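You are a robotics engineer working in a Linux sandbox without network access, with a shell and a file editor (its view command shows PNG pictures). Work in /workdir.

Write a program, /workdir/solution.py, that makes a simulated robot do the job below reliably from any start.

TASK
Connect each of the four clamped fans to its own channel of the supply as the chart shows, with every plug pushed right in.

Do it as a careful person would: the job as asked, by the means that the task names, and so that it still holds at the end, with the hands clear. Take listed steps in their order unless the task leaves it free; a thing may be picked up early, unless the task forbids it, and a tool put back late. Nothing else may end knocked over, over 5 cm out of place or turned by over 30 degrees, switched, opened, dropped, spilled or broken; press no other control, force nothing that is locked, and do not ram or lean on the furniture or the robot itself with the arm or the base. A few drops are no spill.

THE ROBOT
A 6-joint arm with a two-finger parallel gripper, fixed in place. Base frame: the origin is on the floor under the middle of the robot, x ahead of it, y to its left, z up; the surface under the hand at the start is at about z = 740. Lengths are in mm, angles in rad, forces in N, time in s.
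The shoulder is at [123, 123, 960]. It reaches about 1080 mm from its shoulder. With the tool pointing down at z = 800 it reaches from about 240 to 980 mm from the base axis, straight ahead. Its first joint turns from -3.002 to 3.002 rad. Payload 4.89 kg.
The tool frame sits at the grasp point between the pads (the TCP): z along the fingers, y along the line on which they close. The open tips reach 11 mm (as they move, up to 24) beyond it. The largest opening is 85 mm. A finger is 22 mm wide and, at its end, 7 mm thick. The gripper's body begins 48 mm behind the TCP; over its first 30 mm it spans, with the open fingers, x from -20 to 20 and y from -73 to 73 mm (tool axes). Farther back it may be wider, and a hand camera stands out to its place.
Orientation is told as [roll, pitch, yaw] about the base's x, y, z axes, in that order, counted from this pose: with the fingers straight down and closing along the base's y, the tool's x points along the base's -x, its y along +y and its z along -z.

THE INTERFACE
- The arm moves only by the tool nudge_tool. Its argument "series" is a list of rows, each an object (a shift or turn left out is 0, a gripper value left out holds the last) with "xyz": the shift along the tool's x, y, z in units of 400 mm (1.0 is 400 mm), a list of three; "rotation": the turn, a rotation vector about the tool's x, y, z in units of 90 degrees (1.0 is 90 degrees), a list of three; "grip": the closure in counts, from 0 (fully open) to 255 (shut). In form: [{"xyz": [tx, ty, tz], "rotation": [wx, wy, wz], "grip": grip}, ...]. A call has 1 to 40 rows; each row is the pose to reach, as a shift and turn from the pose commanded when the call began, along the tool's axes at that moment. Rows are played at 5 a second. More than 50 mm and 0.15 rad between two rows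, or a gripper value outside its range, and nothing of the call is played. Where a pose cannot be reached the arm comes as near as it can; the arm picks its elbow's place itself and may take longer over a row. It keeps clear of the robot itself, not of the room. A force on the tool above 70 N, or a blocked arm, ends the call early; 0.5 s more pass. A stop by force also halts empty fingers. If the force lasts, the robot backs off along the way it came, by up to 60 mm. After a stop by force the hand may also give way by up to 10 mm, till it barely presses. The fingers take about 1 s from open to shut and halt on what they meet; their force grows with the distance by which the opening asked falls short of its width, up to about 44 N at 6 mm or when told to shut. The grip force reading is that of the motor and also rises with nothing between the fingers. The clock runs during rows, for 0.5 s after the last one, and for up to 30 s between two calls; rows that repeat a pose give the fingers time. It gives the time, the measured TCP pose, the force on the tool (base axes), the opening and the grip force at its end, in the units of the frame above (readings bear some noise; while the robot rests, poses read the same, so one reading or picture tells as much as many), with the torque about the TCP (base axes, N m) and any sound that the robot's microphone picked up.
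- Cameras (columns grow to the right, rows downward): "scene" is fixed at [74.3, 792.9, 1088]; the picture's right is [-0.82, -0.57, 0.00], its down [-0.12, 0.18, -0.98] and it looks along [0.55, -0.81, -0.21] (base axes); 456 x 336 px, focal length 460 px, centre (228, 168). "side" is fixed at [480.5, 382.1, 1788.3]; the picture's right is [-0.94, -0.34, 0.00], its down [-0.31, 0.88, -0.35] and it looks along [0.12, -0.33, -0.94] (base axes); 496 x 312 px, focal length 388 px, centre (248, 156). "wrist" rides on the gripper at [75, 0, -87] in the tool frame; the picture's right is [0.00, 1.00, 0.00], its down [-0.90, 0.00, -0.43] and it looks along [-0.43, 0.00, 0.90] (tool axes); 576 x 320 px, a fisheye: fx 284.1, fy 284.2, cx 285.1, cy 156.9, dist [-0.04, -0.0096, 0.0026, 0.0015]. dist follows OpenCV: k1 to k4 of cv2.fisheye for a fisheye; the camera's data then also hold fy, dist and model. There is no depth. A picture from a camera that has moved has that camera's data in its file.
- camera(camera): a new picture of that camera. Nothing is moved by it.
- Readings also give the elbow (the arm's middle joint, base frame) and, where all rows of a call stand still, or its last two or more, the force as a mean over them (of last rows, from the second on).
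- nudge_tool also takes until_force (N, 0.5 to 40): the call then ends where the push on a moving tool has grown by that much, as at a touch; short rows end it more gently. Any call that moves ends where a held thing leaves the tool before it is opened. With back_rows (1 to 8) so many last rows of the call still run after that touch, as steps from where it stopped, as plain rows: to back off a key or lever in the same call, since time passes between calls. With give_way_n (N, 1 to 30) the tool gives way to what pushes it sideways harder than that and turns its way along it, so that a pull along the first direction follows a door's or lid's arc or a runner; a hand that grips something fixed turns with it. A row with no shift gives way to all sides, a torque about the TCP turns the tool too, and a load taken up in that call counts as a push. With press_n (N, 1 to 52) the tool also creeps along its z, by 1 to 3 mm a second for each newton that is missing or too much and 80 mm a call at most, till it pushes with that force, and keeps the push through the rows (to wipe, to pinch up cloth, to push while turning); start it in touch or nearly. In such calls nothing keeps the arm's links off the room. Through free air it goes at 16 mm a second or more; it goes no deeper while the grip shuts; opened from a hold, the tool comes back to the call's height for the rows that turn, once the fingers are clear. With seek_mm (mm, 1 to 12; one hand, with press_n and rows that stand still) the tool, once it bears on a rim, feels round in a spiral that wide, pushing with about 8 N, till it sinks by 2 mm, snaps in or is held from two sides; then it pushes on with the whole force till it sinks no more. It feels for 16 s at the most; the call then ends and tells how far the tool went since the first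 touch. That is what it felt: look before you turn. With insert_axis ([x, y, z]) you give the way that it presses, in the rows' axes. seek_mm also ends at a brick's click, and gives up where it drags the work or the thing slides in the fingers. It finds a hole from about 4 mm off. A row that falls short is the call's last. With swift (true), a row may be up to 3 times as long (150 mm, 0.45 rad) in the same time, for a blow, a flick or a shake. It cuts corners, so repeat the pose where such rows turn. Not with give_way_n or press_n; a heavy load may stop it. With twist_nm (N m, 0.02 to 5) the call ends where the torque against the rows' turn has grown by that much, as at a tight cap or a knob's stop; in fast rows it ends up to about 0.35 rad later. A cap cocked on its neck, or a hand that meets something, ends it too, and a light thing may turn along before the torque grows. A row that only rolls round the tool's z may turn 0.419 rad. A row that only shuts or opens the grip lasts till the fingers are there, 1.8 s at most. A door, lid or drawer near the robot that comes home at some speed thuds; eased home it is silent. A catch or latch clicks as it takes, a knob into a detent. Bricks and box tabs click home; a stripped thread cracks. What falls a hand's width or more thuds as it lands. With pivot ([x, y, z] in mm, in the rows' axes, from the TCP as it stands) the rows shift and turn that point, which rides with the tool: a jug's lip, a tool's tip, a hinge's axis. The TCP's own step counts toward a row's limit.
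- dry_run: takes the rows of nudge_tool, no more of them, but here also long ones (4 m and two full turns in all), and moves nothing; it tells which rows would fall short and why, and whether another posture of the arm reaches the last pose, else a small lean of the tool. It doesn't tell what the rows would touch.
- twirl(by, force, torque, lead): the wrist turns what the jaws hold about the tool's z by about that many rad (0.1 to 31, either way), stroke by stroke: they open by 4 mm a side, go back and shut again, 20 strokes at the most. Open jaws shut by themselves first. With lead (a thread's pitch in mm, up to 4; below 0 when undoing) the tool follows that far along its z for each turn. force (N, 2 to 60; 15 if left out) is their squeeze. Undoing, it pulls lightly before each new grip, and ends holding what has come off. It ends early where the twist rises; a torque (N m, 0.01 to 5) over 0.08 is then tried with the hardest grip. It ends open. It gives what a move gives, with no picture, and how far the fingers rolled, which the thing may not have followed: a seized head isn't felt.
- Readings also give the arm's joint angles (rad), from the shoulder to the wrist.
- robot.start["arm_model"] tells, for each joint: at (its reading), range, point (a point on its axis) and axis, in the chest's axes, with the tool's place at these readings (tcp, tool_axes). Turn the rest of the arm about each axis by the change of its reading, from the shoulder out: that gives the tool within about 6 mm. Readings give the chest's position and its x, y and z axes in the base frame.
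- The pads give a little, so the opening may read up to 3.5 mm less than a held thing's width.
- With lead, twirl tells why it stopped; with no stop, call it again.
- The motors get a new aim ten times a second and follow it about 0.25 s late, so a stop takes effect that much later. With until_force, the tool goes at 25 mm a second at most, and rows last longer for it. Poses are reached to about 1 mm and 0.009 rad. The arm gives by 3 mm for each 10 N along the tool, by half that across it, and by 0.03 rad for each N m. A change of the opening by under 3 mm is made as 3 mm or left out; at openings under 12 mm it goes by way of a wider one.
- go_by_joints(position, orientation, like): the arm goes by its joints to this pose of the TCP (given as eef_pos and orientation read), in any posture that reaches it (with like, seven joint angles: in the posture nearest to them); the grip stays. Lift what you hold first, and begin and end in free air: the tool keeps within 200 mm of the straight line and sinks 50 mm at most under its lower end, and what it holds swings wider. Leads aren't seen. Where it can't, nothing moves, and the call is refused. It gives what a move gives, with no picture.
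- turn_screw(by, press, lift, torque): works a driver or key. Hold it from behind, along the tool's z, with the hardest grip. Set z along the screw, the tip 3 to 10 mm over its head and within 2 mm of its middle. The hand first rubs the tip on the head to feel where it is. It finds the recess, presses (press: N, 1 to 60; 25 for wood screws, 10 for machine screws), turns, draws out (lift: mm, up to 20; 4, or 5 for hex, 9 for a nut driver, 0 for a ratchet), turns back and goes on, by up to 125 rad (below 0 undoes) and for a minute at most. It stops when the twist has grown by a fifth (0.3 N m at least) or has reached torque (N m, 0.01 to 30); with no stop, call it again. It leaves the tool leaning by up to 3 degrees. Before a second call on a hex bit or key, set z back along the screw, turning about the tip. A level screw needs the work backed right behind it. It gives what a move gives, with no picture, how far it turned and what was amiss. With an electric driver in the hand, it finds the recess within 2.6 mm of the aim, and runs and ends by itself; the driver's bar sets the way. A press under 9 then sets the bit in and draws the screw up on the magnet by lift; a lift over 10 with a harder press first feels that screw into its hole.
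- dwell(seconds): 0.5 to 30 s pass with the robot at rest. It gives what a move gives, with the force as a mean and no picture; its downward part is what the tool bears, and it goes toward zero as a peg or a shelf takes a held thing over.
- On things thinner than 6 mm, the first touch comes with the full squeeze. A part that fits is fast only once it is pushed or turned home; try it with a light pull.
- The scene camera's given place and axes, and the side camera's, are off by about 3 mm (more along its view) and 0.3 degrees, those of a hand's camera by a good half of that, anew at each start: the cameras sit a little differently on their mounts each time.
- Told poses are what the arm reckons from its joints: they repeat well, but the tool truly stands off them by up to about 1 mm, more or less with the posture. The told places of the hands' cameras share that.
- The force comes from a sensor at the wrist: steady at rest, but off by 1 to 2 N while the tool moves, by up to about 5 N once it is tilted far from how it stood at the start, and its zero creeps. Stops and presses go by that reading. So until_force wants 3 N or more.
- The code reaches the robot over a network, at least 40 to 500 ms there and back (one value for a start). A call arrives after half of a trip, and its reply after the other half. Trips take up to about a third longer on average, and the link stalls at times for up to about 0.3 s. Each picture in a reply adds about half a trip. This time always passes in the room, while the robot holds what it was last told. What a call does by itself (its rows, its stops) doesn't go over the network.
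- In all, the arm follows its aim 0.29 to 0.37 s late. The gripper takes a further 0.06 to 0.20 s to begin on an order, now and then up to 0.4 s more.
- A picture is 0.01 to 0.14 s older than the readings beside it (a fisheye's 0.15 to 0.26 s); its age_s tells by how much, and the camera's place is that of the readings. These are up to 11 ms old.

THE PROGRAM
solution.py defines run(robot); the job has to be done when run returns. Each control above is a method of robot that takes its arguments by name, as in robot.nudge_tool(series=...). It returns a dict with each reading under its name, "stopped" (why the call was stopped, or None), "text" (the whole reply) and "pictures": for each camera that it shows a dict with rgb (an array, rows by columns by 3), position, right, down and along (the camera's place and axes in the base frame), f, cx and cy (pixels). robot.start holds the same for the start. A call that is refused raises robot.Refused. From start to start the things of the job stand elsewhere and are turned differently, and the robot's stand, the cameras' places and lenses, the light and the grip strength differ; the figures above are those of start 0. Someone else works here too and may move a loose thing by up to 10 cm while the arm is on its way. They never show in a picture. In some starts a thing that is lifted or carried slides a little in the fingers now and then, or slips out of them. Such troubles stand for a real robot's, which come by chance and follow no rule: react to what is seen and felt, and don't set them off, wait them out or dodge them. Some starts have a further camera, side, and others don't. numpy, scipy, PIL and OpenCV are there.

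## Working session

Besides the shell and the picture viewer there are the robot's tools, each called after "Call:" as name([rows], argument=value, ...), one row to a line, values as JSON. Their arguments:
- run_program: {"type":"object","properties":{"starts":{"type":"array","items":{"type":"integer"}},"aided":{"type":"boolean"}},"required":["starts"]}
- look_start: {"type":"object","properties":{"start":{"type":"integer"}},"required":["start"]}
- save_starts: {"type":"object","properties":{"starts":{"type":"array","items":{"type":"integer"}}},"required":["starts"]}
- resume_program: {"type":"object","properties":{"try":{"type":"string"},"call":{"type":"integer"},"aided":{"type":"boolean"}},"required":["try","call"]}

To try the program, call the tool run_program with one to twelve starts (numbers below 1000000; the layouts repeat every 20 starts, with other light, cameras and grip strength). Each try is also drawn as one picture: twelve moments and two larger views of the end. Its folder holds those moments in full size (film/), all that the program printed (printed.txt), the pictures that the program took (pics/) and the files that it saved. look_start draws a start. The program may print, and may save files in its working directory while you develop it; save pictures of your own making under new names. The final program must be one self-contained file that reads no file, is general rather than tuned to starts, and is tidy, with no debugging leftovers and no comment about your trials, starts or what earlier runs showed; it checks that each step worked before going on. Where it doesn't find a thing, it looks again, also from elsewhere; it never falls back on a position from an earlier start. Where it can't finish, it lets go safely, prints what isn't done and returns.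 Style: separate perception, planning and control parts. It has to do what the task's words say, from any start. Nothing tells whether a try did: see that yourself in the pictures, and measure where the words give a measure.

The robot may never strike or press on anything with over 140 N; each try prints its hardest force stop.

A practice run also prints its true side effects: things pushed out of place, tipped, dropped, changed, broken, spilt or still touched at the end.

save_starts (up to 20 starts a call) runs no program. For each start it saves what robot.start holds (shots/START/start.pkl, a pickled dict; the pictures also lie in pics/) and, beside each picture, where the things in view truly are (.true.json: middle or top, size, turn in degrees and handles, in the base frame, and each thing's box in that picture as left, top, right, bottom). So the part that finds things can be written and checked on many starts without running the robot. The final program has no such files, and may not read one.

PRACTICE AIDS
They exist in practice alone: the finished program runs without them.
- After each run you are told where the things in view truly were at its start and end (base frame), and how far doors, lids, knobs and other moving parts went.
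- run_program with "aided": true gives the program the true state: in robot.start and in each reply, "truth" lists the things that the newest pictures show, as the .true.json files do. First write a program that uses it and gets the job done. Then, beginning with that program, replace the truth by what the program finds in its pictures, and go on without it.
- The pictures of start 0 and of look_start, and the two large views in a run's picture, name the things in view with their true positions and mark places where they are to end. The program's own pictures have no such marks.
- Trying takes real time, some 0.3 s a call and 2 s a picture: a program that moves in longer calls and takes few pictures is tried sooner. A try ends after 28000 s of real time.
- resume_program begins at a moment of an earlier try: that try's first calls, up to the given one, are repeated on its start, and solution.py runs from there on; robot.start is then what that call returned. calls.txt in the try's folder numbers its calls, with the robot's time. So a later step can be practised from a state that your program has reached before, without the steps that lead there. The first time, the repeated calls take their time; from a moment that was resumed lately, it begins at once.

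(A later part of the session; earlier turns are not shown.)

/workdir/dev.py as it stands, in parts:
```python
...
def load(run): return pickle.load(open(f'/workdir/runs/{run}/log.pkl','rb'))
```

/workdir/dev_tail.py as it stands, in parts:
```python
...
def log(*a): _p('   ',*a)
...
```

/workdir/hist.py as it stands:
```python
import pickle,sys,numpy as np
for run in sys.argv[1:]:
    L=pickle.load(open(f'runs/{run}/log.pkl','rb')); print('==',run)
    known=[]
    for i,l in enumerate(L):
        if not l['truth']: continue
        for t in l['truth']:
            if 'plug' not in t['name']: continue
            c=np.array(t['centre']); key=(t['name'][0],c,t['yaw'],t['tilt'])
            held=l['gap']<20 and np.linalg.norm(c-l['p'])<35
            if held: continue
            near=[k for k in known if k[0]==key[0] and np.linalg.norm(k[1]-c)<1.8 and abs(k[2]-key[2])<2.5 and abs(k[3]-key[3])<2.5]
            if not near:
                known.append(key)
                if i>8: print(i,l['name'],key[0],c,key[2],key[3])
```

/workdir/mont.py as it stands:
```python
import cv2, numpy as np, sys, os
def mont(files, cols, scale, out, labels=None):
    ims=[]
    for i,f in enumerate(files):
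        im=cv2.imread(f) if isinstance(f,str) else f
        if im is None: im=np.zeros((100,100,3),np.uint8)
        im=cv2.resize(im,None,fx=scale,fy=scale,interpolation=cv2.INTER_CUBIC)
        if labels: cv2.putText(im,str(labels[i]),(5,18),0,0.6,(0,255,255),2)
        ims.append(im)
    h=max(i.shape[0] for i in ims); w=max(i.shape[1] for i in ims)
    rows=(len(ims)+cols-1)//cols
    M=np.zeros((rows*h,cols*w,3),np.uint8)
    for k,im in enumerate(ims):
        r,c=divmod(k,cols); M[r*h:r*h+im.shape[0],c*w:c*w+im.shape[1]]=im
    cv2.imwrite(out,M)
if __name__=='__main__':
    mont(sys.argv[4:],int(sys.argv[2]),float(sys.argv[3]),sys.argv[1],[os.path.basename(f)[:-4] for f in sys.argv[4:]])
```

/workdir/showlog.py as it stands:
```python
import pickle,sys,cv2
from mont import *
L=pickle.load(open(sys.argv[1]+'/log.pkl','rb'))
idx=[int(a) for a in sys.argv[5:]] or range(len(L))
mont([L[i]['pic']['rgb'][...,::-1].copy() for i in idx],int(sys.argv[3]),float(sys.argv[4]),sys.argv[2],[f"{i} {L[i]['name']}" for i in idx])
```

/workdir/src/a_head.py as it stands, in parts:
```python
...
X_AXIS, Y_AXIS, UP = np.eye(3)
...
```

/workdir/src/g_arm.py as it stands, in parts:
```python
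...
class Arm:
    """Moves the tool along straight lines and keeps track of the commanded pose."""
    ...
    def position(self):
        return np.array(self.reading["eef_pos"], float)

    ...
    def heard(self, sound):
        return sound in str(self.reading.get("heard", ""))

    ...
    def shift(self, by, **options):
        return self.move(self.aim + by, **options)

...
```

```bash
cd /workdir && python hist.py 014_start113 | head -50; grep -v '^\[.*t=' runs/014_start113/trace.txt | grep -v -e ' pic .* survey' -e 'tip \[' -e plan -e ' pic .* rig' | cut -c1-200 | sed -n '48,90p'; grep -n pop runs/014_start113/trace.txt | cut -c1-150; python - <<'EOF'
import pickle
for r in ('014_start113','012_start103','013_start109'):
    L=pickle.load(open(f'/workdir/runs/{r}/log.pkl','rb'))
    print(r,[(i,t['centre']) for i,l in enumerate(L) for t in (l['truth'] or []) if 'chart' in t['name']][:3])
EOF
```

```text
== 014_start113
16 survey s [825. 220. 794.] -90.0 90
23 pre w [ 694. -103.  746.] -121.0 89
24 survey w [ 694. -104.  746.] -115.0 89
24 survey s [ 825. -205.  794.] -90.0 90
32 survey w [825. 140. 786.] -90.0 90
38 stage s [790. -53. 744.] -83.0 90
38 stage w [ 694. -105.  745.] -111.0 90
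40 survey w [825. 104. 786.] -90.0 90
48 survey s [ 825. -120.  794.] -90.0 90
56 survey w [825.  -4. 786.] -90.0 91
62 stage s [728. 292. 744.] -71.0 90
63 pre s [728. 291. 744.] -63.0 90
64 stage s [730. 290. 744.] -52.0 90
66 survey w [824.  68. 787.] -89.0 88
66 survey s [732. 290. 744.] -29.0 90
66 survey w [734. 112. 756.] -2.0 83
66 survey s [751. 118. 746.] -43.0 90
67 survey w [731. 113. 756.] 0.0 81
72 stage w [730. 113. 753.] -1.0 76
73 pre w [728. 116. 753.] -3.0 72
73 pre s [750. 118. 746.] -47.0 90
74 survey s [825. 305. 794.] -90.0 91
74 survey w [727. 118. 753.] -8.0 72
74 survey s [750. 119. 746.] -50.0 90
80 stage w [705. 237. 774.] -112.0 21
81 pre w [757. 240. 762.] -126.0 29
82 stage w [711. 241. 767.] -122.0 14
83 pre w [743. 244. 757.] -111.0 45
84 survey w [767. 246. 757.] -112.0 45
90 survey w [670.  93. 745.] -89.0 90
90 survey s [727.  -3. 744.] -97.0 90
96 stage w [672.  92. 745.] -74.0 90
97 pre w [674.  90. 745.] -57.0 90
98 survey w [675.  89. 745.] -50.0 90
105 pre w [765. 246. 760.] -99.0 39
106 survey w [771. 249. 757.] -105.0 45
110 survey w [773. 250. 758.] -107.0 44
120 survey w [723. 122. 748.] -36.0 82
120 survey s [722. 220. 744.] -60.0 90
120 survey w [762. 242. 757.] -100.0 47
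133 survey w [727. 112. 747.] -105.0 84
133 survey w [770. 246. 757.] -112.0 45
[149] pic 47 pre
    aim [-0.    0.07 -0.19] err [-5.18  0.57  0.1 ]
    NOTE ok6.1
    leads (-163,178,-36;0.95) (-114,246,-36;1.17) | [54] [-170] | [90] [170] | (-145,-156,-24;1.12) [-255] set()
[164] pic 52 hover
    take Plug(kind=wide, x=-145.0, y=-155.0, yaw=-0.34906585039886595, score=1.2990331649780273) to channel 5 turn -0.0 bump 0.0
    NOTE w-54
[171] pic 53 held
[174] pic 54 stage
[176] pic 55 pre
    aim [-0.   -0.23 -0.31] err [-4.94  0.07 -0.52]
    NOTE ok8.3
    leads (-163,178,-36;0.93) (-114,246,-36;1.16) | [54] [-170] | [90] [170] | [-54] [-255] set()
[191] pic 60 hover
    take Plug(kind=wide, x=-163.5, y=178.5, yaw=-0.6283185307179586, score=1.0809019804000854) to channel 3 turn 0.0 bump 0.0
    NOTE w18
    NOTE land-24,8:0.13
[199] pic 61 held
[202] pic 62 stage
[204] pic 63 pre
    aim [-0.   -0.14 -0.13] err [-4.67 -0.15 -0.74]
    NOTE MISS-1.4
[209] pic 64 stage
[211] pic 65 pre
    aim [ 0.   -0.1  -0.11] err [-4.81  0.14  0.13]
    NOTE ok9.0
    holds channel 1 0.0
    holds fan 2 from the left 0.0
    leads [18] (-108,240,60;1.21) | [54] [-170] | (-106,62,84;0.82) (-88,68,48;0.89) | [-54] [-255] set()
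[226] pic 70 hover
    take Plug(kind=small, x=-107.0, y=241.0, yaw=1.0821041362364845, score=1.371930480003357) to fan 1 from the left turn 0.0 bump 0.0
    NOTE s255
[233] pic 71 held
[236] pic 72 stage
[238] pic 73 pre
    aim [-0.   -0.05 -0.35] err [-4.19  0.31 -0.11]
    NOTE ok6.3
    leads [18] [255] | [54] [-170] | (-112,67,90;0.90) (-88,70,42;0.99) | [-54] [-255] set()
[253] pic 78 hover
    take Plug(kind=small, x=-87.5, y=70.5, yaw=0.7330382858376185, score=1.1503920555114746) to fan 2 from the left turn 0.0 bump 0.0
    NOTE s170
    NOTE land12,8:0.41
[261] pic 79 held
281:[217] t=392.1 [794.6, -121.0, 1041.0] [-0.002, 0.246, 0.0] F[-0.1, 0.9, -0.9] gap 84.7 pop, pop 
388:[294] t=528.3 [657.9, 51.7, 772.3] [0.002, 0.0, 0.48] F[0.3, -0.6, 0.3] gap 1.5 pop 
390:[296] t=532.1 [532.0, 87.6, 832.2] [-0.002, -0.003, 0.002] F[-0.1, 0.2, -0.6] gap 1.5 pop 
582:[450] t=791.8 [668.5, 125.7, 772.2] [0.002, -0.004, -0.78] F[-0.2, 0.0, -0.3] gap 1.5 pop 
584:[452] t=795.5 [613.2, 43.7, 831.5] [0.0, -0.001, -0.002] F[0.3, 0.8, -0.7] gap 1.5 pop 
014_start113 [(1, [1121.0, 68.0, 873.0]), (2, [1121.0, 68.0, 873.0]), (3, [1121.0, 68.0, 873.0])]
012_start103 [(1, [1123.0, 57.0, 873.0]), (2, [1123.0, 57.0, 873.0]), (3, [1123.0, 57.0, 873.0])]
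013_start109 [(1, [1173.0, -106.0, 873.0]), (2, [1173.0, -106.0, 873.0]), (3, [1173.0, -106.0, 873.0])]
```

```bash
cd /workdir && python showlog.py runs/014_start113 v/a.png 2 1.2 59 60 61 62 63 64 65 69;  sed -n '/^\[191\]/,/^\[217\]/p' runs/014_start113/trace.txt | cut -c1-170
```

```text
[191] pic 60 hover
    take Plug(kind=wide, x=-163.5, y=178.5, yaw=-0.6283185307179586, score=1.0809019804000854) to channel 3 turn 0.0 bump 0.0
    NOTE w18
    NOTE land-24,8:0.13
[192] t=348.4 [659.4, 249.8, 858.4] [0.0, -0.006, -0.626] F[0.1, 0.8, 0.0] gap 0.0  
[193] t=352.3 [660.7, 250.1, 785.6] [0.0, -0.003, -0.628] F[-0.2, 0.2, 0.2] gap 0.0  
[194] t=354.1 [660.4, 250.0, 777.4] [0.0, -0.003, -0.628] F[0.4, 0.0, 0.1] gap 0.0  
[195] t=356.2 [674.7, 229.9, 777.2] [0.0, -0.003, -0.628] F[-0.2, -0.2, -0.5] gap 0.0  
[196] t=358.1 [674.7, 229.9, 777.2] [0.0, -0.003, -0.628] F[0.1, -0.1, -0.5] gap 28.9  
[197] t=360.2 [674.9, 229.7, 765.0] [0.0, -0.003, -0.628] F[0.0, 0.6, 0.2] gap 28.9  
[198] t=361.9 [674.9, 229.8, 765.1] [0.0, -0.003, -0.628] F[-0.1, 0.2, 0.2] gap 17.3  
[199] pic 61 held
    tip [-23.75   0.1   19.6 ] False height 0.8000000000000682
[200] t=363.4 [674.4, 229.7, 832.3] [0.0, -0.003, -0.628] F[0.0, 0.3, -0.3] gap 17.3  
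[201] t=366.1 [732.3, 67.6, 832.3] [-0.002, -0.005, 0.0] F[-0.1, 0.5, -0.7] gap 17.3  
[202] pic 62 stage
    tip [-23.75   0.1   16.26] False
[203] t=368.5 [801.1, 67.9, 802.5] [-0.002, -0.005, -0.002] F[-0.5, -0.2, 0.0] gap 17.3  
[204] pic 63 pre
[205] t=370.0 [811.5, 67.1, 801.3] [-0.002, -0.005, -0.002] F[0.1, 0.7, -0.1] gap 17.3  
    aim [-0.   -0.14 -0.13] err [-4.67 -0.15 -0.74]
[206] t=373.4 [815.0, 67.3, 802.1] [-0.004, 0.011, 0.0] F[-2.6, 1.0, -1.0] gap 16.7  stopped in row 14: the force on the tool changed by as much as was ask
    NOTE MISS-1.4
[207] t=375.0 [797.4, 66.9, 802.1] [-0.005, 0.0, 0.0] F[0.8, -0.2, 0.3] gap 16.7  
[208] t=376.7 [732.2, 67.4, 831.9] [-0.005, 0.0, 0.0] F[0.4, -0.2, -0.2] gap 16.7  
[209] pic 64 stage
    tip [-25.18   0.1   21.29] False
[210] t=378.9 [800.0, 67.5, 807.8] [-0.002, -0.005, 0.0] F[-0.4, 0.2, 0.4] gap 16.7  
[211] pic 65 pre
[212] t=380.4 [809.9, 67.4, 807.2] [-0.002, -0.005, 0.0] F[-0.6, 0.1, -0.3] gap 16.7  
    aim [ 0.   -0.1  -0.11] err [-4.81  0.14  0.13]
[213] t=386.0 [824.0, 67.5, 806.2] [-0.003, 0.009, -0.002] F[-4.2, -0.5, -0.4] gap 16.7 snap stopped in row 25: the force on the tool changed by as much as was ask
    NOTE ok9.0
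[214] t=387.0 [823.9, 67.4, 806.0] [0.002, 0.002, -0.002] F[-1.4, -0.3, -0.4] gap 16.7  
[215] t=388.5 [823.9, 67.5, 806.1] [0.002, 0.002, -0.002] F[-1.1, 0.1, -0.2] gap 26.8  
[216] t=390.0 [824.4, 67.7, 867.6] [0.002, 0.002, -0.002] F[-0.5, 0.8, -1.4] gap 26.8  
[217] t=392.1 [794.6, -121.0, 1041.0] [-0.002, 0.246, 0.0] F[-0.1, 0.9, -0.9] gap 84.7 pop, pop 
```

View /workdir/v/a.png

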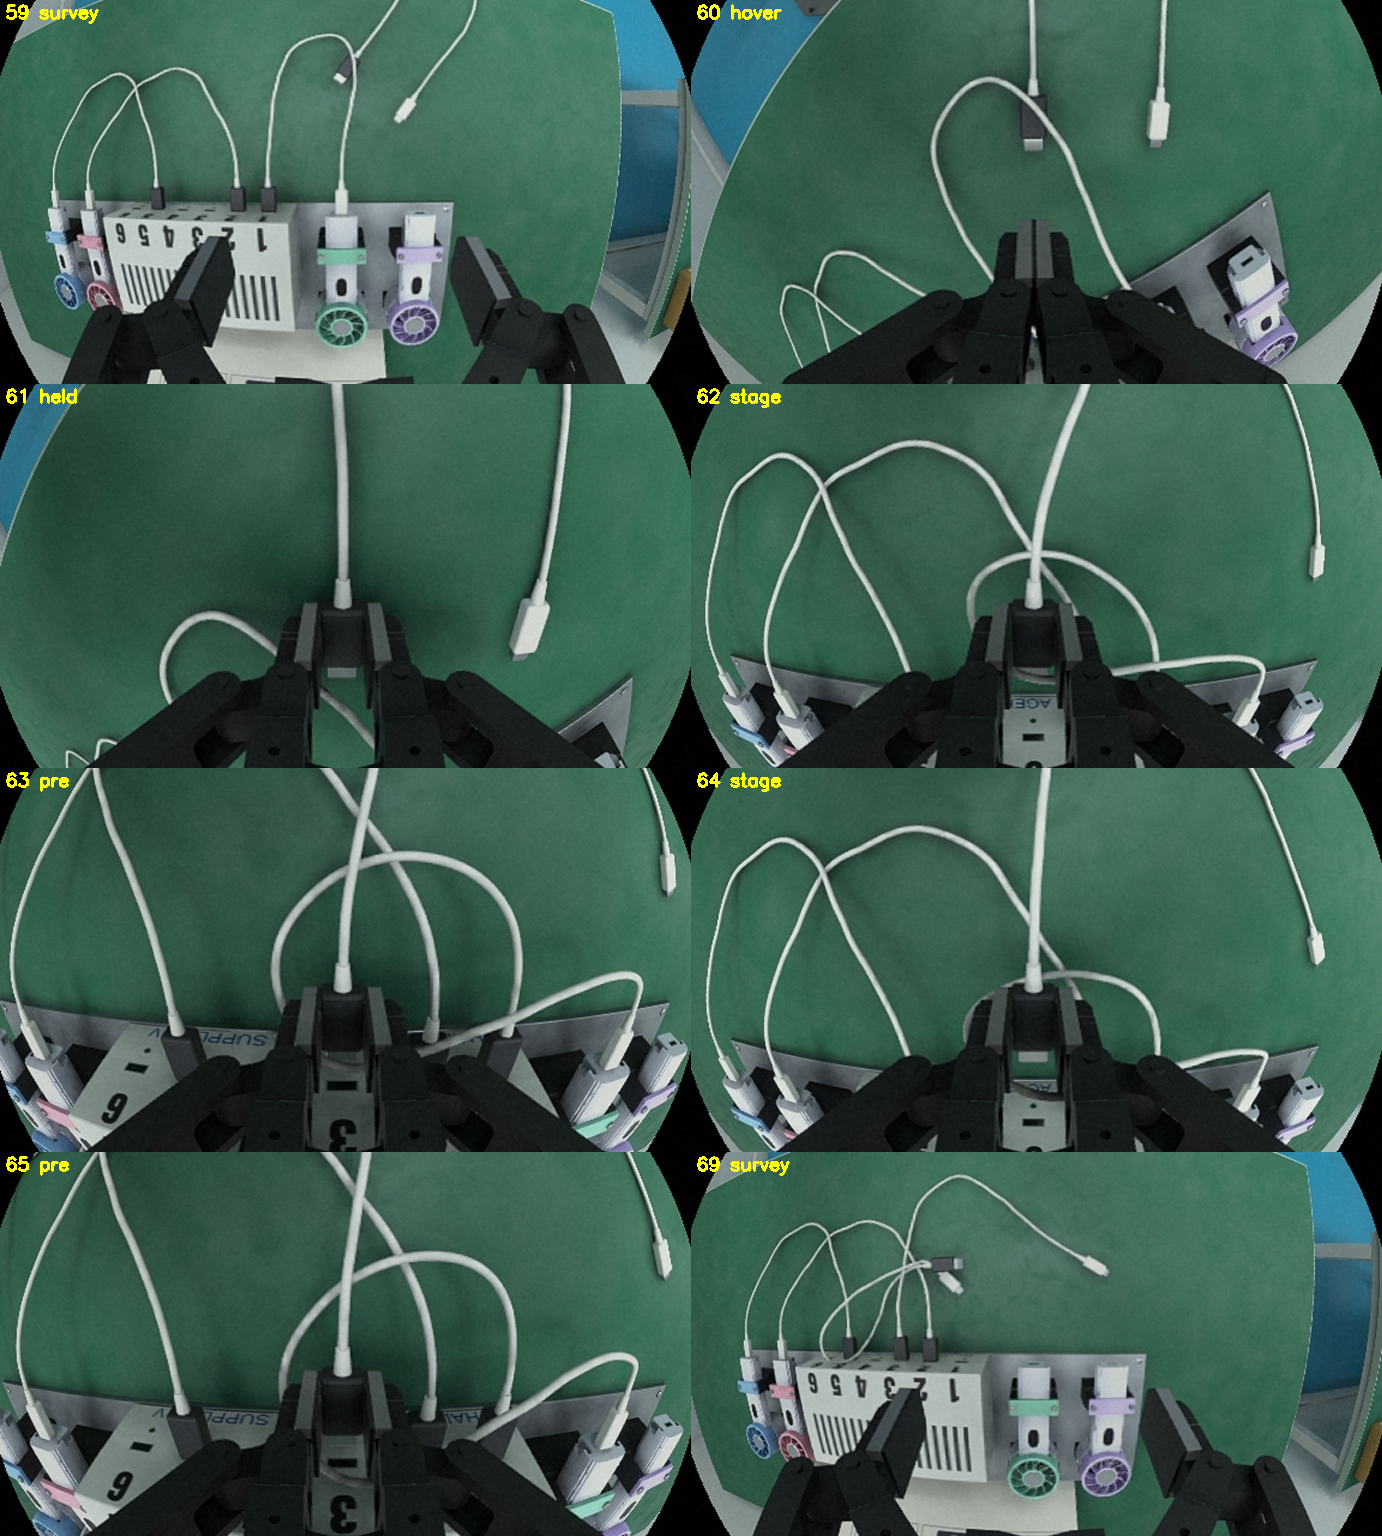

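```bash
cd /workdir && cat > lands.py <<'EOF'
import pickle,sys,re,cv2,glob,numpy as np
from mont import mont
ims=[];lab=[]
for run in sys.argv[2:]:
    T=open(f'{run}/trace.txt').read().split('\n'); L=None
    for i,l in enumerate(T):
        m=re.search(r'NOTE land(.*)',l)
        if m:
            L=L or pickle.load(open(f'{run}/log.pkl','rb'))
            k=[int(re.search(r'pic (\d+)',t).group(1)) for t in T[:i] if ' pic ' in t][-1]
            for j in range(3):
                if k+j<len(L):
                    ims.append(L[k+j]['pic']['rgb'][:,136:436,::-1].copy()); lab.append(f"{run.split('start')[1]} {k+j} {m.group(1) if j==0 else L[k+j]['name']}")
print(len(ims)//3)
mont(ims,6,0.8,sys.argv[1],lab)
EOF
python lands.py v/a.png runs/010* runs/011* runs/012* runs/013* runs/014_start11[24]
```

```text
12
```

View /workdir/v/a.png

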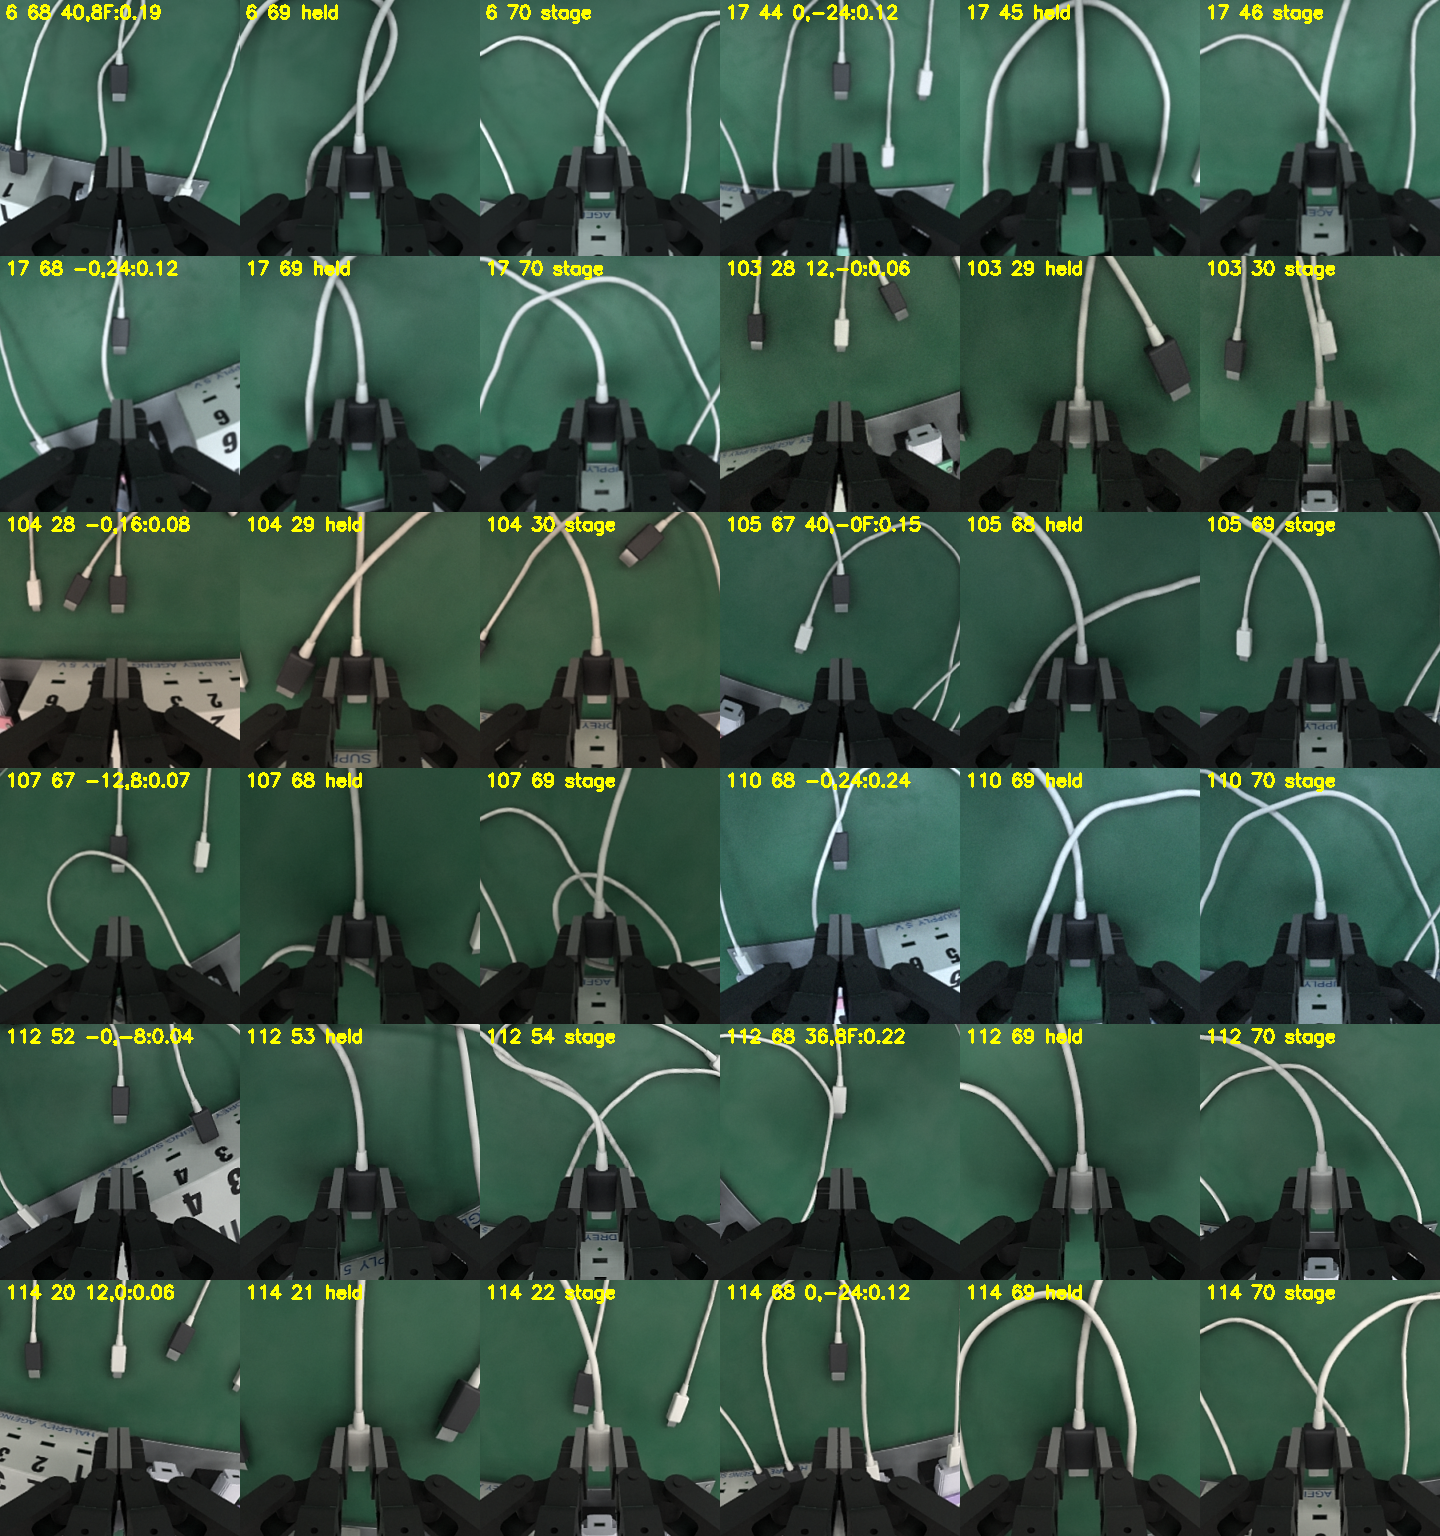

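```bash
cd /workdir && grep -n -B1 -A3 snap runs/010_start1/trace.txt | head -14 | cut -c1-150; sed -n '1,3p;46,50p' runs/010_start1/calls.txt | cut -c1-200
cat > exp_pull.py <<'EOF'

def log(*a): pass
def run(robot):
    arm=Arm(robot); arm.grip=255
    print(arm.position,arm.gap,arm.force)
    for k in range(16):
        arm.shift(-0.8*X_AXIS,settle=3)
        print(k,arm.position[0],arm.force,arm.reading.get('heard'),arm.gap)
        if arm.heard('pop'): break
EOF
cat src/a_head.py src/b_view.py src/g_arm.py exp_pull.py > solution.py
```

```text
53-    aim [ 0.   -0.09  0.58] err [-5.85  0.17  0.29]
54:[43] t=77.0 [675.9, 119.6, 815.1] [-0.002, 0.014, -0.004] F[-4.1, -0.6, -0.3] gap 12.8 snap stopped in row 23: the force on the tool changed by as 
55-    NOTE ok6.9
56-[44] t=78.3 [675.7, 119.6, 815.0] [-0.002, 0.005, -0.002] F[-5.1, 1.5, -2.4] gap 12.8  
57-[45] t=80.3 [675.7, 119.6, 815.0] [-0.002, 0.005, -0.002] F[0.1, -0.2, -0.3] gap 22.8  
--
88-    aim [ 0.   -0.09  0.44] err [-5.4   0.22  0.67]
89:[70] t=129.2 [673.6, 40.1, 805.9] [-0.002, 0.014, -0.002] F[-3.8, -1.3, -0.8] gap 16.8 snap stopped in row 25: the force on the tool changed by as 
90-    NOTE ok8.6
91-[71] t=130.4 [673.4, 40.1, 805.8] [0.0, 0.009, -0.003] F[-3.4, -2.2, -2.6] gap 16.8  
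92-[72] t=132.5 [673.4, 40.1, 805.8] [0.0, 0.009, -0.002] F[-0.3, -0.5, 0.0] gap 26.8  
--
123-    aim [0.   0.2  0.04] err [-5.15 -0.07  0.14]
124:[97] t=179.8 [675.8, 204.7, 815.1] [0.0, 0.023, -0.002] F[-2.4, -0.4, 0.0] gap 12.8 snap stopped in row 24: the force on the tool changed by as mu
1 2.0 s nudge_tool
2 2.1 s camera
3 5.4 s nudge_tool
46 82.0 s nudge_tool
47 84.8 s nudge_tool
48 85.0 s camera
49 87.1 s nudge_tool
50 87.3 s camera
```

Call:
resume_program(try="010_start1", call=44, aided=true)

```text
start 1: the program ran to its end; ended at 93 s after 9 calls; force stops 0; side effects: ag lead1 c is still touched; picture: runs/016_start1/film.png
truly, at the start (base frame, mm): charging lead middle [526.0, 260.0, 742.0]; wide plug middle [624.0, 183.0, 745.0], turned -109.0 degrees; small plug middle [650.0, 262.0, 744.0], turned -109.0 degrees; charging lead middle [474.0, 94.0, 742.0]; wide plug middle [561.0, 5.0, 745.0], turned -116.0 degrees; small plug middle [598.0, 80.0, 744.0], turned -116.0 degrees; charging lead middle [503.0, -151.0, 742.0]; wide plug middle [601.0, -73.0, 745.0], turned -71.0 degrees; small plug middle [628.0, -153.0, 744.0], turned -71.0 degrees; charging lead middle [446.0, -290.0, 742.0]; wide plug middle [551.0, -222.0, 745.0], turned -77.0 degrees; small plug middle [569.0, -304.0, 744.0], turned -77.0 degrees
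truly, at the end (base frame, mm): charging lead middle [526.0, 260.0, 742.0]; wide plug middle [624.0, 183.0, 745.0], turned -109.0 degrees; small plug middle [650.0, 262.0, 744.0], turned -109.0 degrees; charging lead middle [518.0, 112.0, 756.0]; wide plug middle [561.0, 5.0, 745.0], turned -116.0 degrees; small plug middle [668.0, 120.0, 795.0], turned -90.0 degrees; charging lead middle [503.0, -151.0, 742.0]; wide plug middle [601.0, -73.0, 745.0], turned -71.0 degrees; small plug middle [628.0, -153.0, 744.0], turned -71.0 degrees; charging lead middle [446.0, -290.0, 742.0]; wide plug middle [551.0, -222.0, 745.0], turned -77.0 degrees; small plug middle [569.0, -304.0, 744.0], turned -77.0 degrees; channel chart middle [971.0, -50.0, 873.0], turned -90.0 degrees
[675.5 119.6 815. ] 12.8 [-5.1  1.5 -2.4]
0 675.4 [-0.5  0.2 -3.3] None 12.8
1 675.3 [ 2.7  1.1 -4. ] None 12.8
2 675.3 [ 2.5  0.9 -4. ] None 12.8
3 675.2 [ 7.   0.6 -5.1] None 12.8
4 674.9 [ 8.2  1.5 -5. ] None 12.8
5 673.7 [ 8.4  1.3 -4.9] None 12.8
6 673.4 [ 8.6  1.5 -4.9] None 12.8
7 672.8 [ 8.5  1.5 -5. ] None 12.8
8 668.6 [-1.6 -1.4 -2.8] pop 12.8
```

Call:
resume_program(try="010_start1", call=71, aided=true)

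```text
start 1: the program ran to its end; ended at 149 s after 11 calls; force stops 0; side effects: ag lead1 a is still touched; picture: runs/017_start1/film.png
truly, at the start (base frame, mm): charging lead middle [526.0, 260.0, 742.0]; wide plug middle [624.0, 183.0, 745.0], turned -109.0 degrees; small plug middle [650.0, 262.0, 744.0], turned -109.0 degrees; charging lead middle [474.0, 94.0, 742.0]; wide plug middle [561.0, 5.0, 745.0], turned -116.0 degrees; small plug middle [598.0, 80.0, 744.0], turned -116.0 degrees; charging lead middle [503.0, -151.0, 742.0]; wide plug middle [601.0, -73.0, 745.0], turned -71.0 degrees; small plug middle [628.0, -153.0, 744.0], turned -71.0 degrees; charging lead middle [446.0, -290.0, 742.0]; wide plug middle [551.0, -222.0, 745.0], turned -77.0 degrees; small plug middle [569.0, -304.0, 744.0], turned -77.0 degrees
truly, at the end (base frame, mm): charging lead middle [526.0, 260.0, 742.0]; wide plug middle [624.0, 183.0, 745.0], turned -109.0 degrees; small plug middle [650.0, 262.0, 744.0], turned -109.0 degrees; charging lead middle [558.0, 88.0, 766.0]; wide plug middle [667.0, 41.0, 786.0], turned -90.0 degrees; small plug middle [675.0, 120.0, 794.0], turned -90.0 degrees; charging lead middle [503.0, -151.0, 742.0]; wide plug middle [601.0, -73.0, 745.0], turned -71.0 degrees; small plug middle [628.0, -153.0, 744.0], turned -71.0 degrees; charging lead middle [446.0, -290.0, 742.0]; wide plug middle [551.0, -222.0, 745.0], turned -77.0 degrees; small plug middle [569.0, -304.0, 744.0], turned -77.0 degrees; channel chart middle [971.0, -50.0, 873.0], turned -90.0 degrees
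[673.3  39.9 805.7] 16.8 [-3.4 -2.2 -2.6]
0 673.3 [ 0.  -0.7 -3.1] None 16.8
1 673.2 [ 1.3 -2.6 -3.6] None 16.8
2 673.2 [ 4.8 -1.6 -4.4] None 16.8
3 673.1 [ 7.9 -0.5 -4.7] None 16.8
4 672.9 [ 8.6 -2.7 -4.7] None 16.8
5 671.9 [ 8.7 -1.4 -4.8] None 16.8
6 671.3 [ 9.3 -1.4 -4.8] None 16.8
7 670.1 [ 9.3 -1.5 -4.4] None 16.8
8 670.1 [ 9.  -1.4 -4.5] None 16.8
9 667.0 [ 3.2 -1.2 -2.6] None 16.8
10 665.3 [-0.1 -0.3 -3.4] pop 16.8
```

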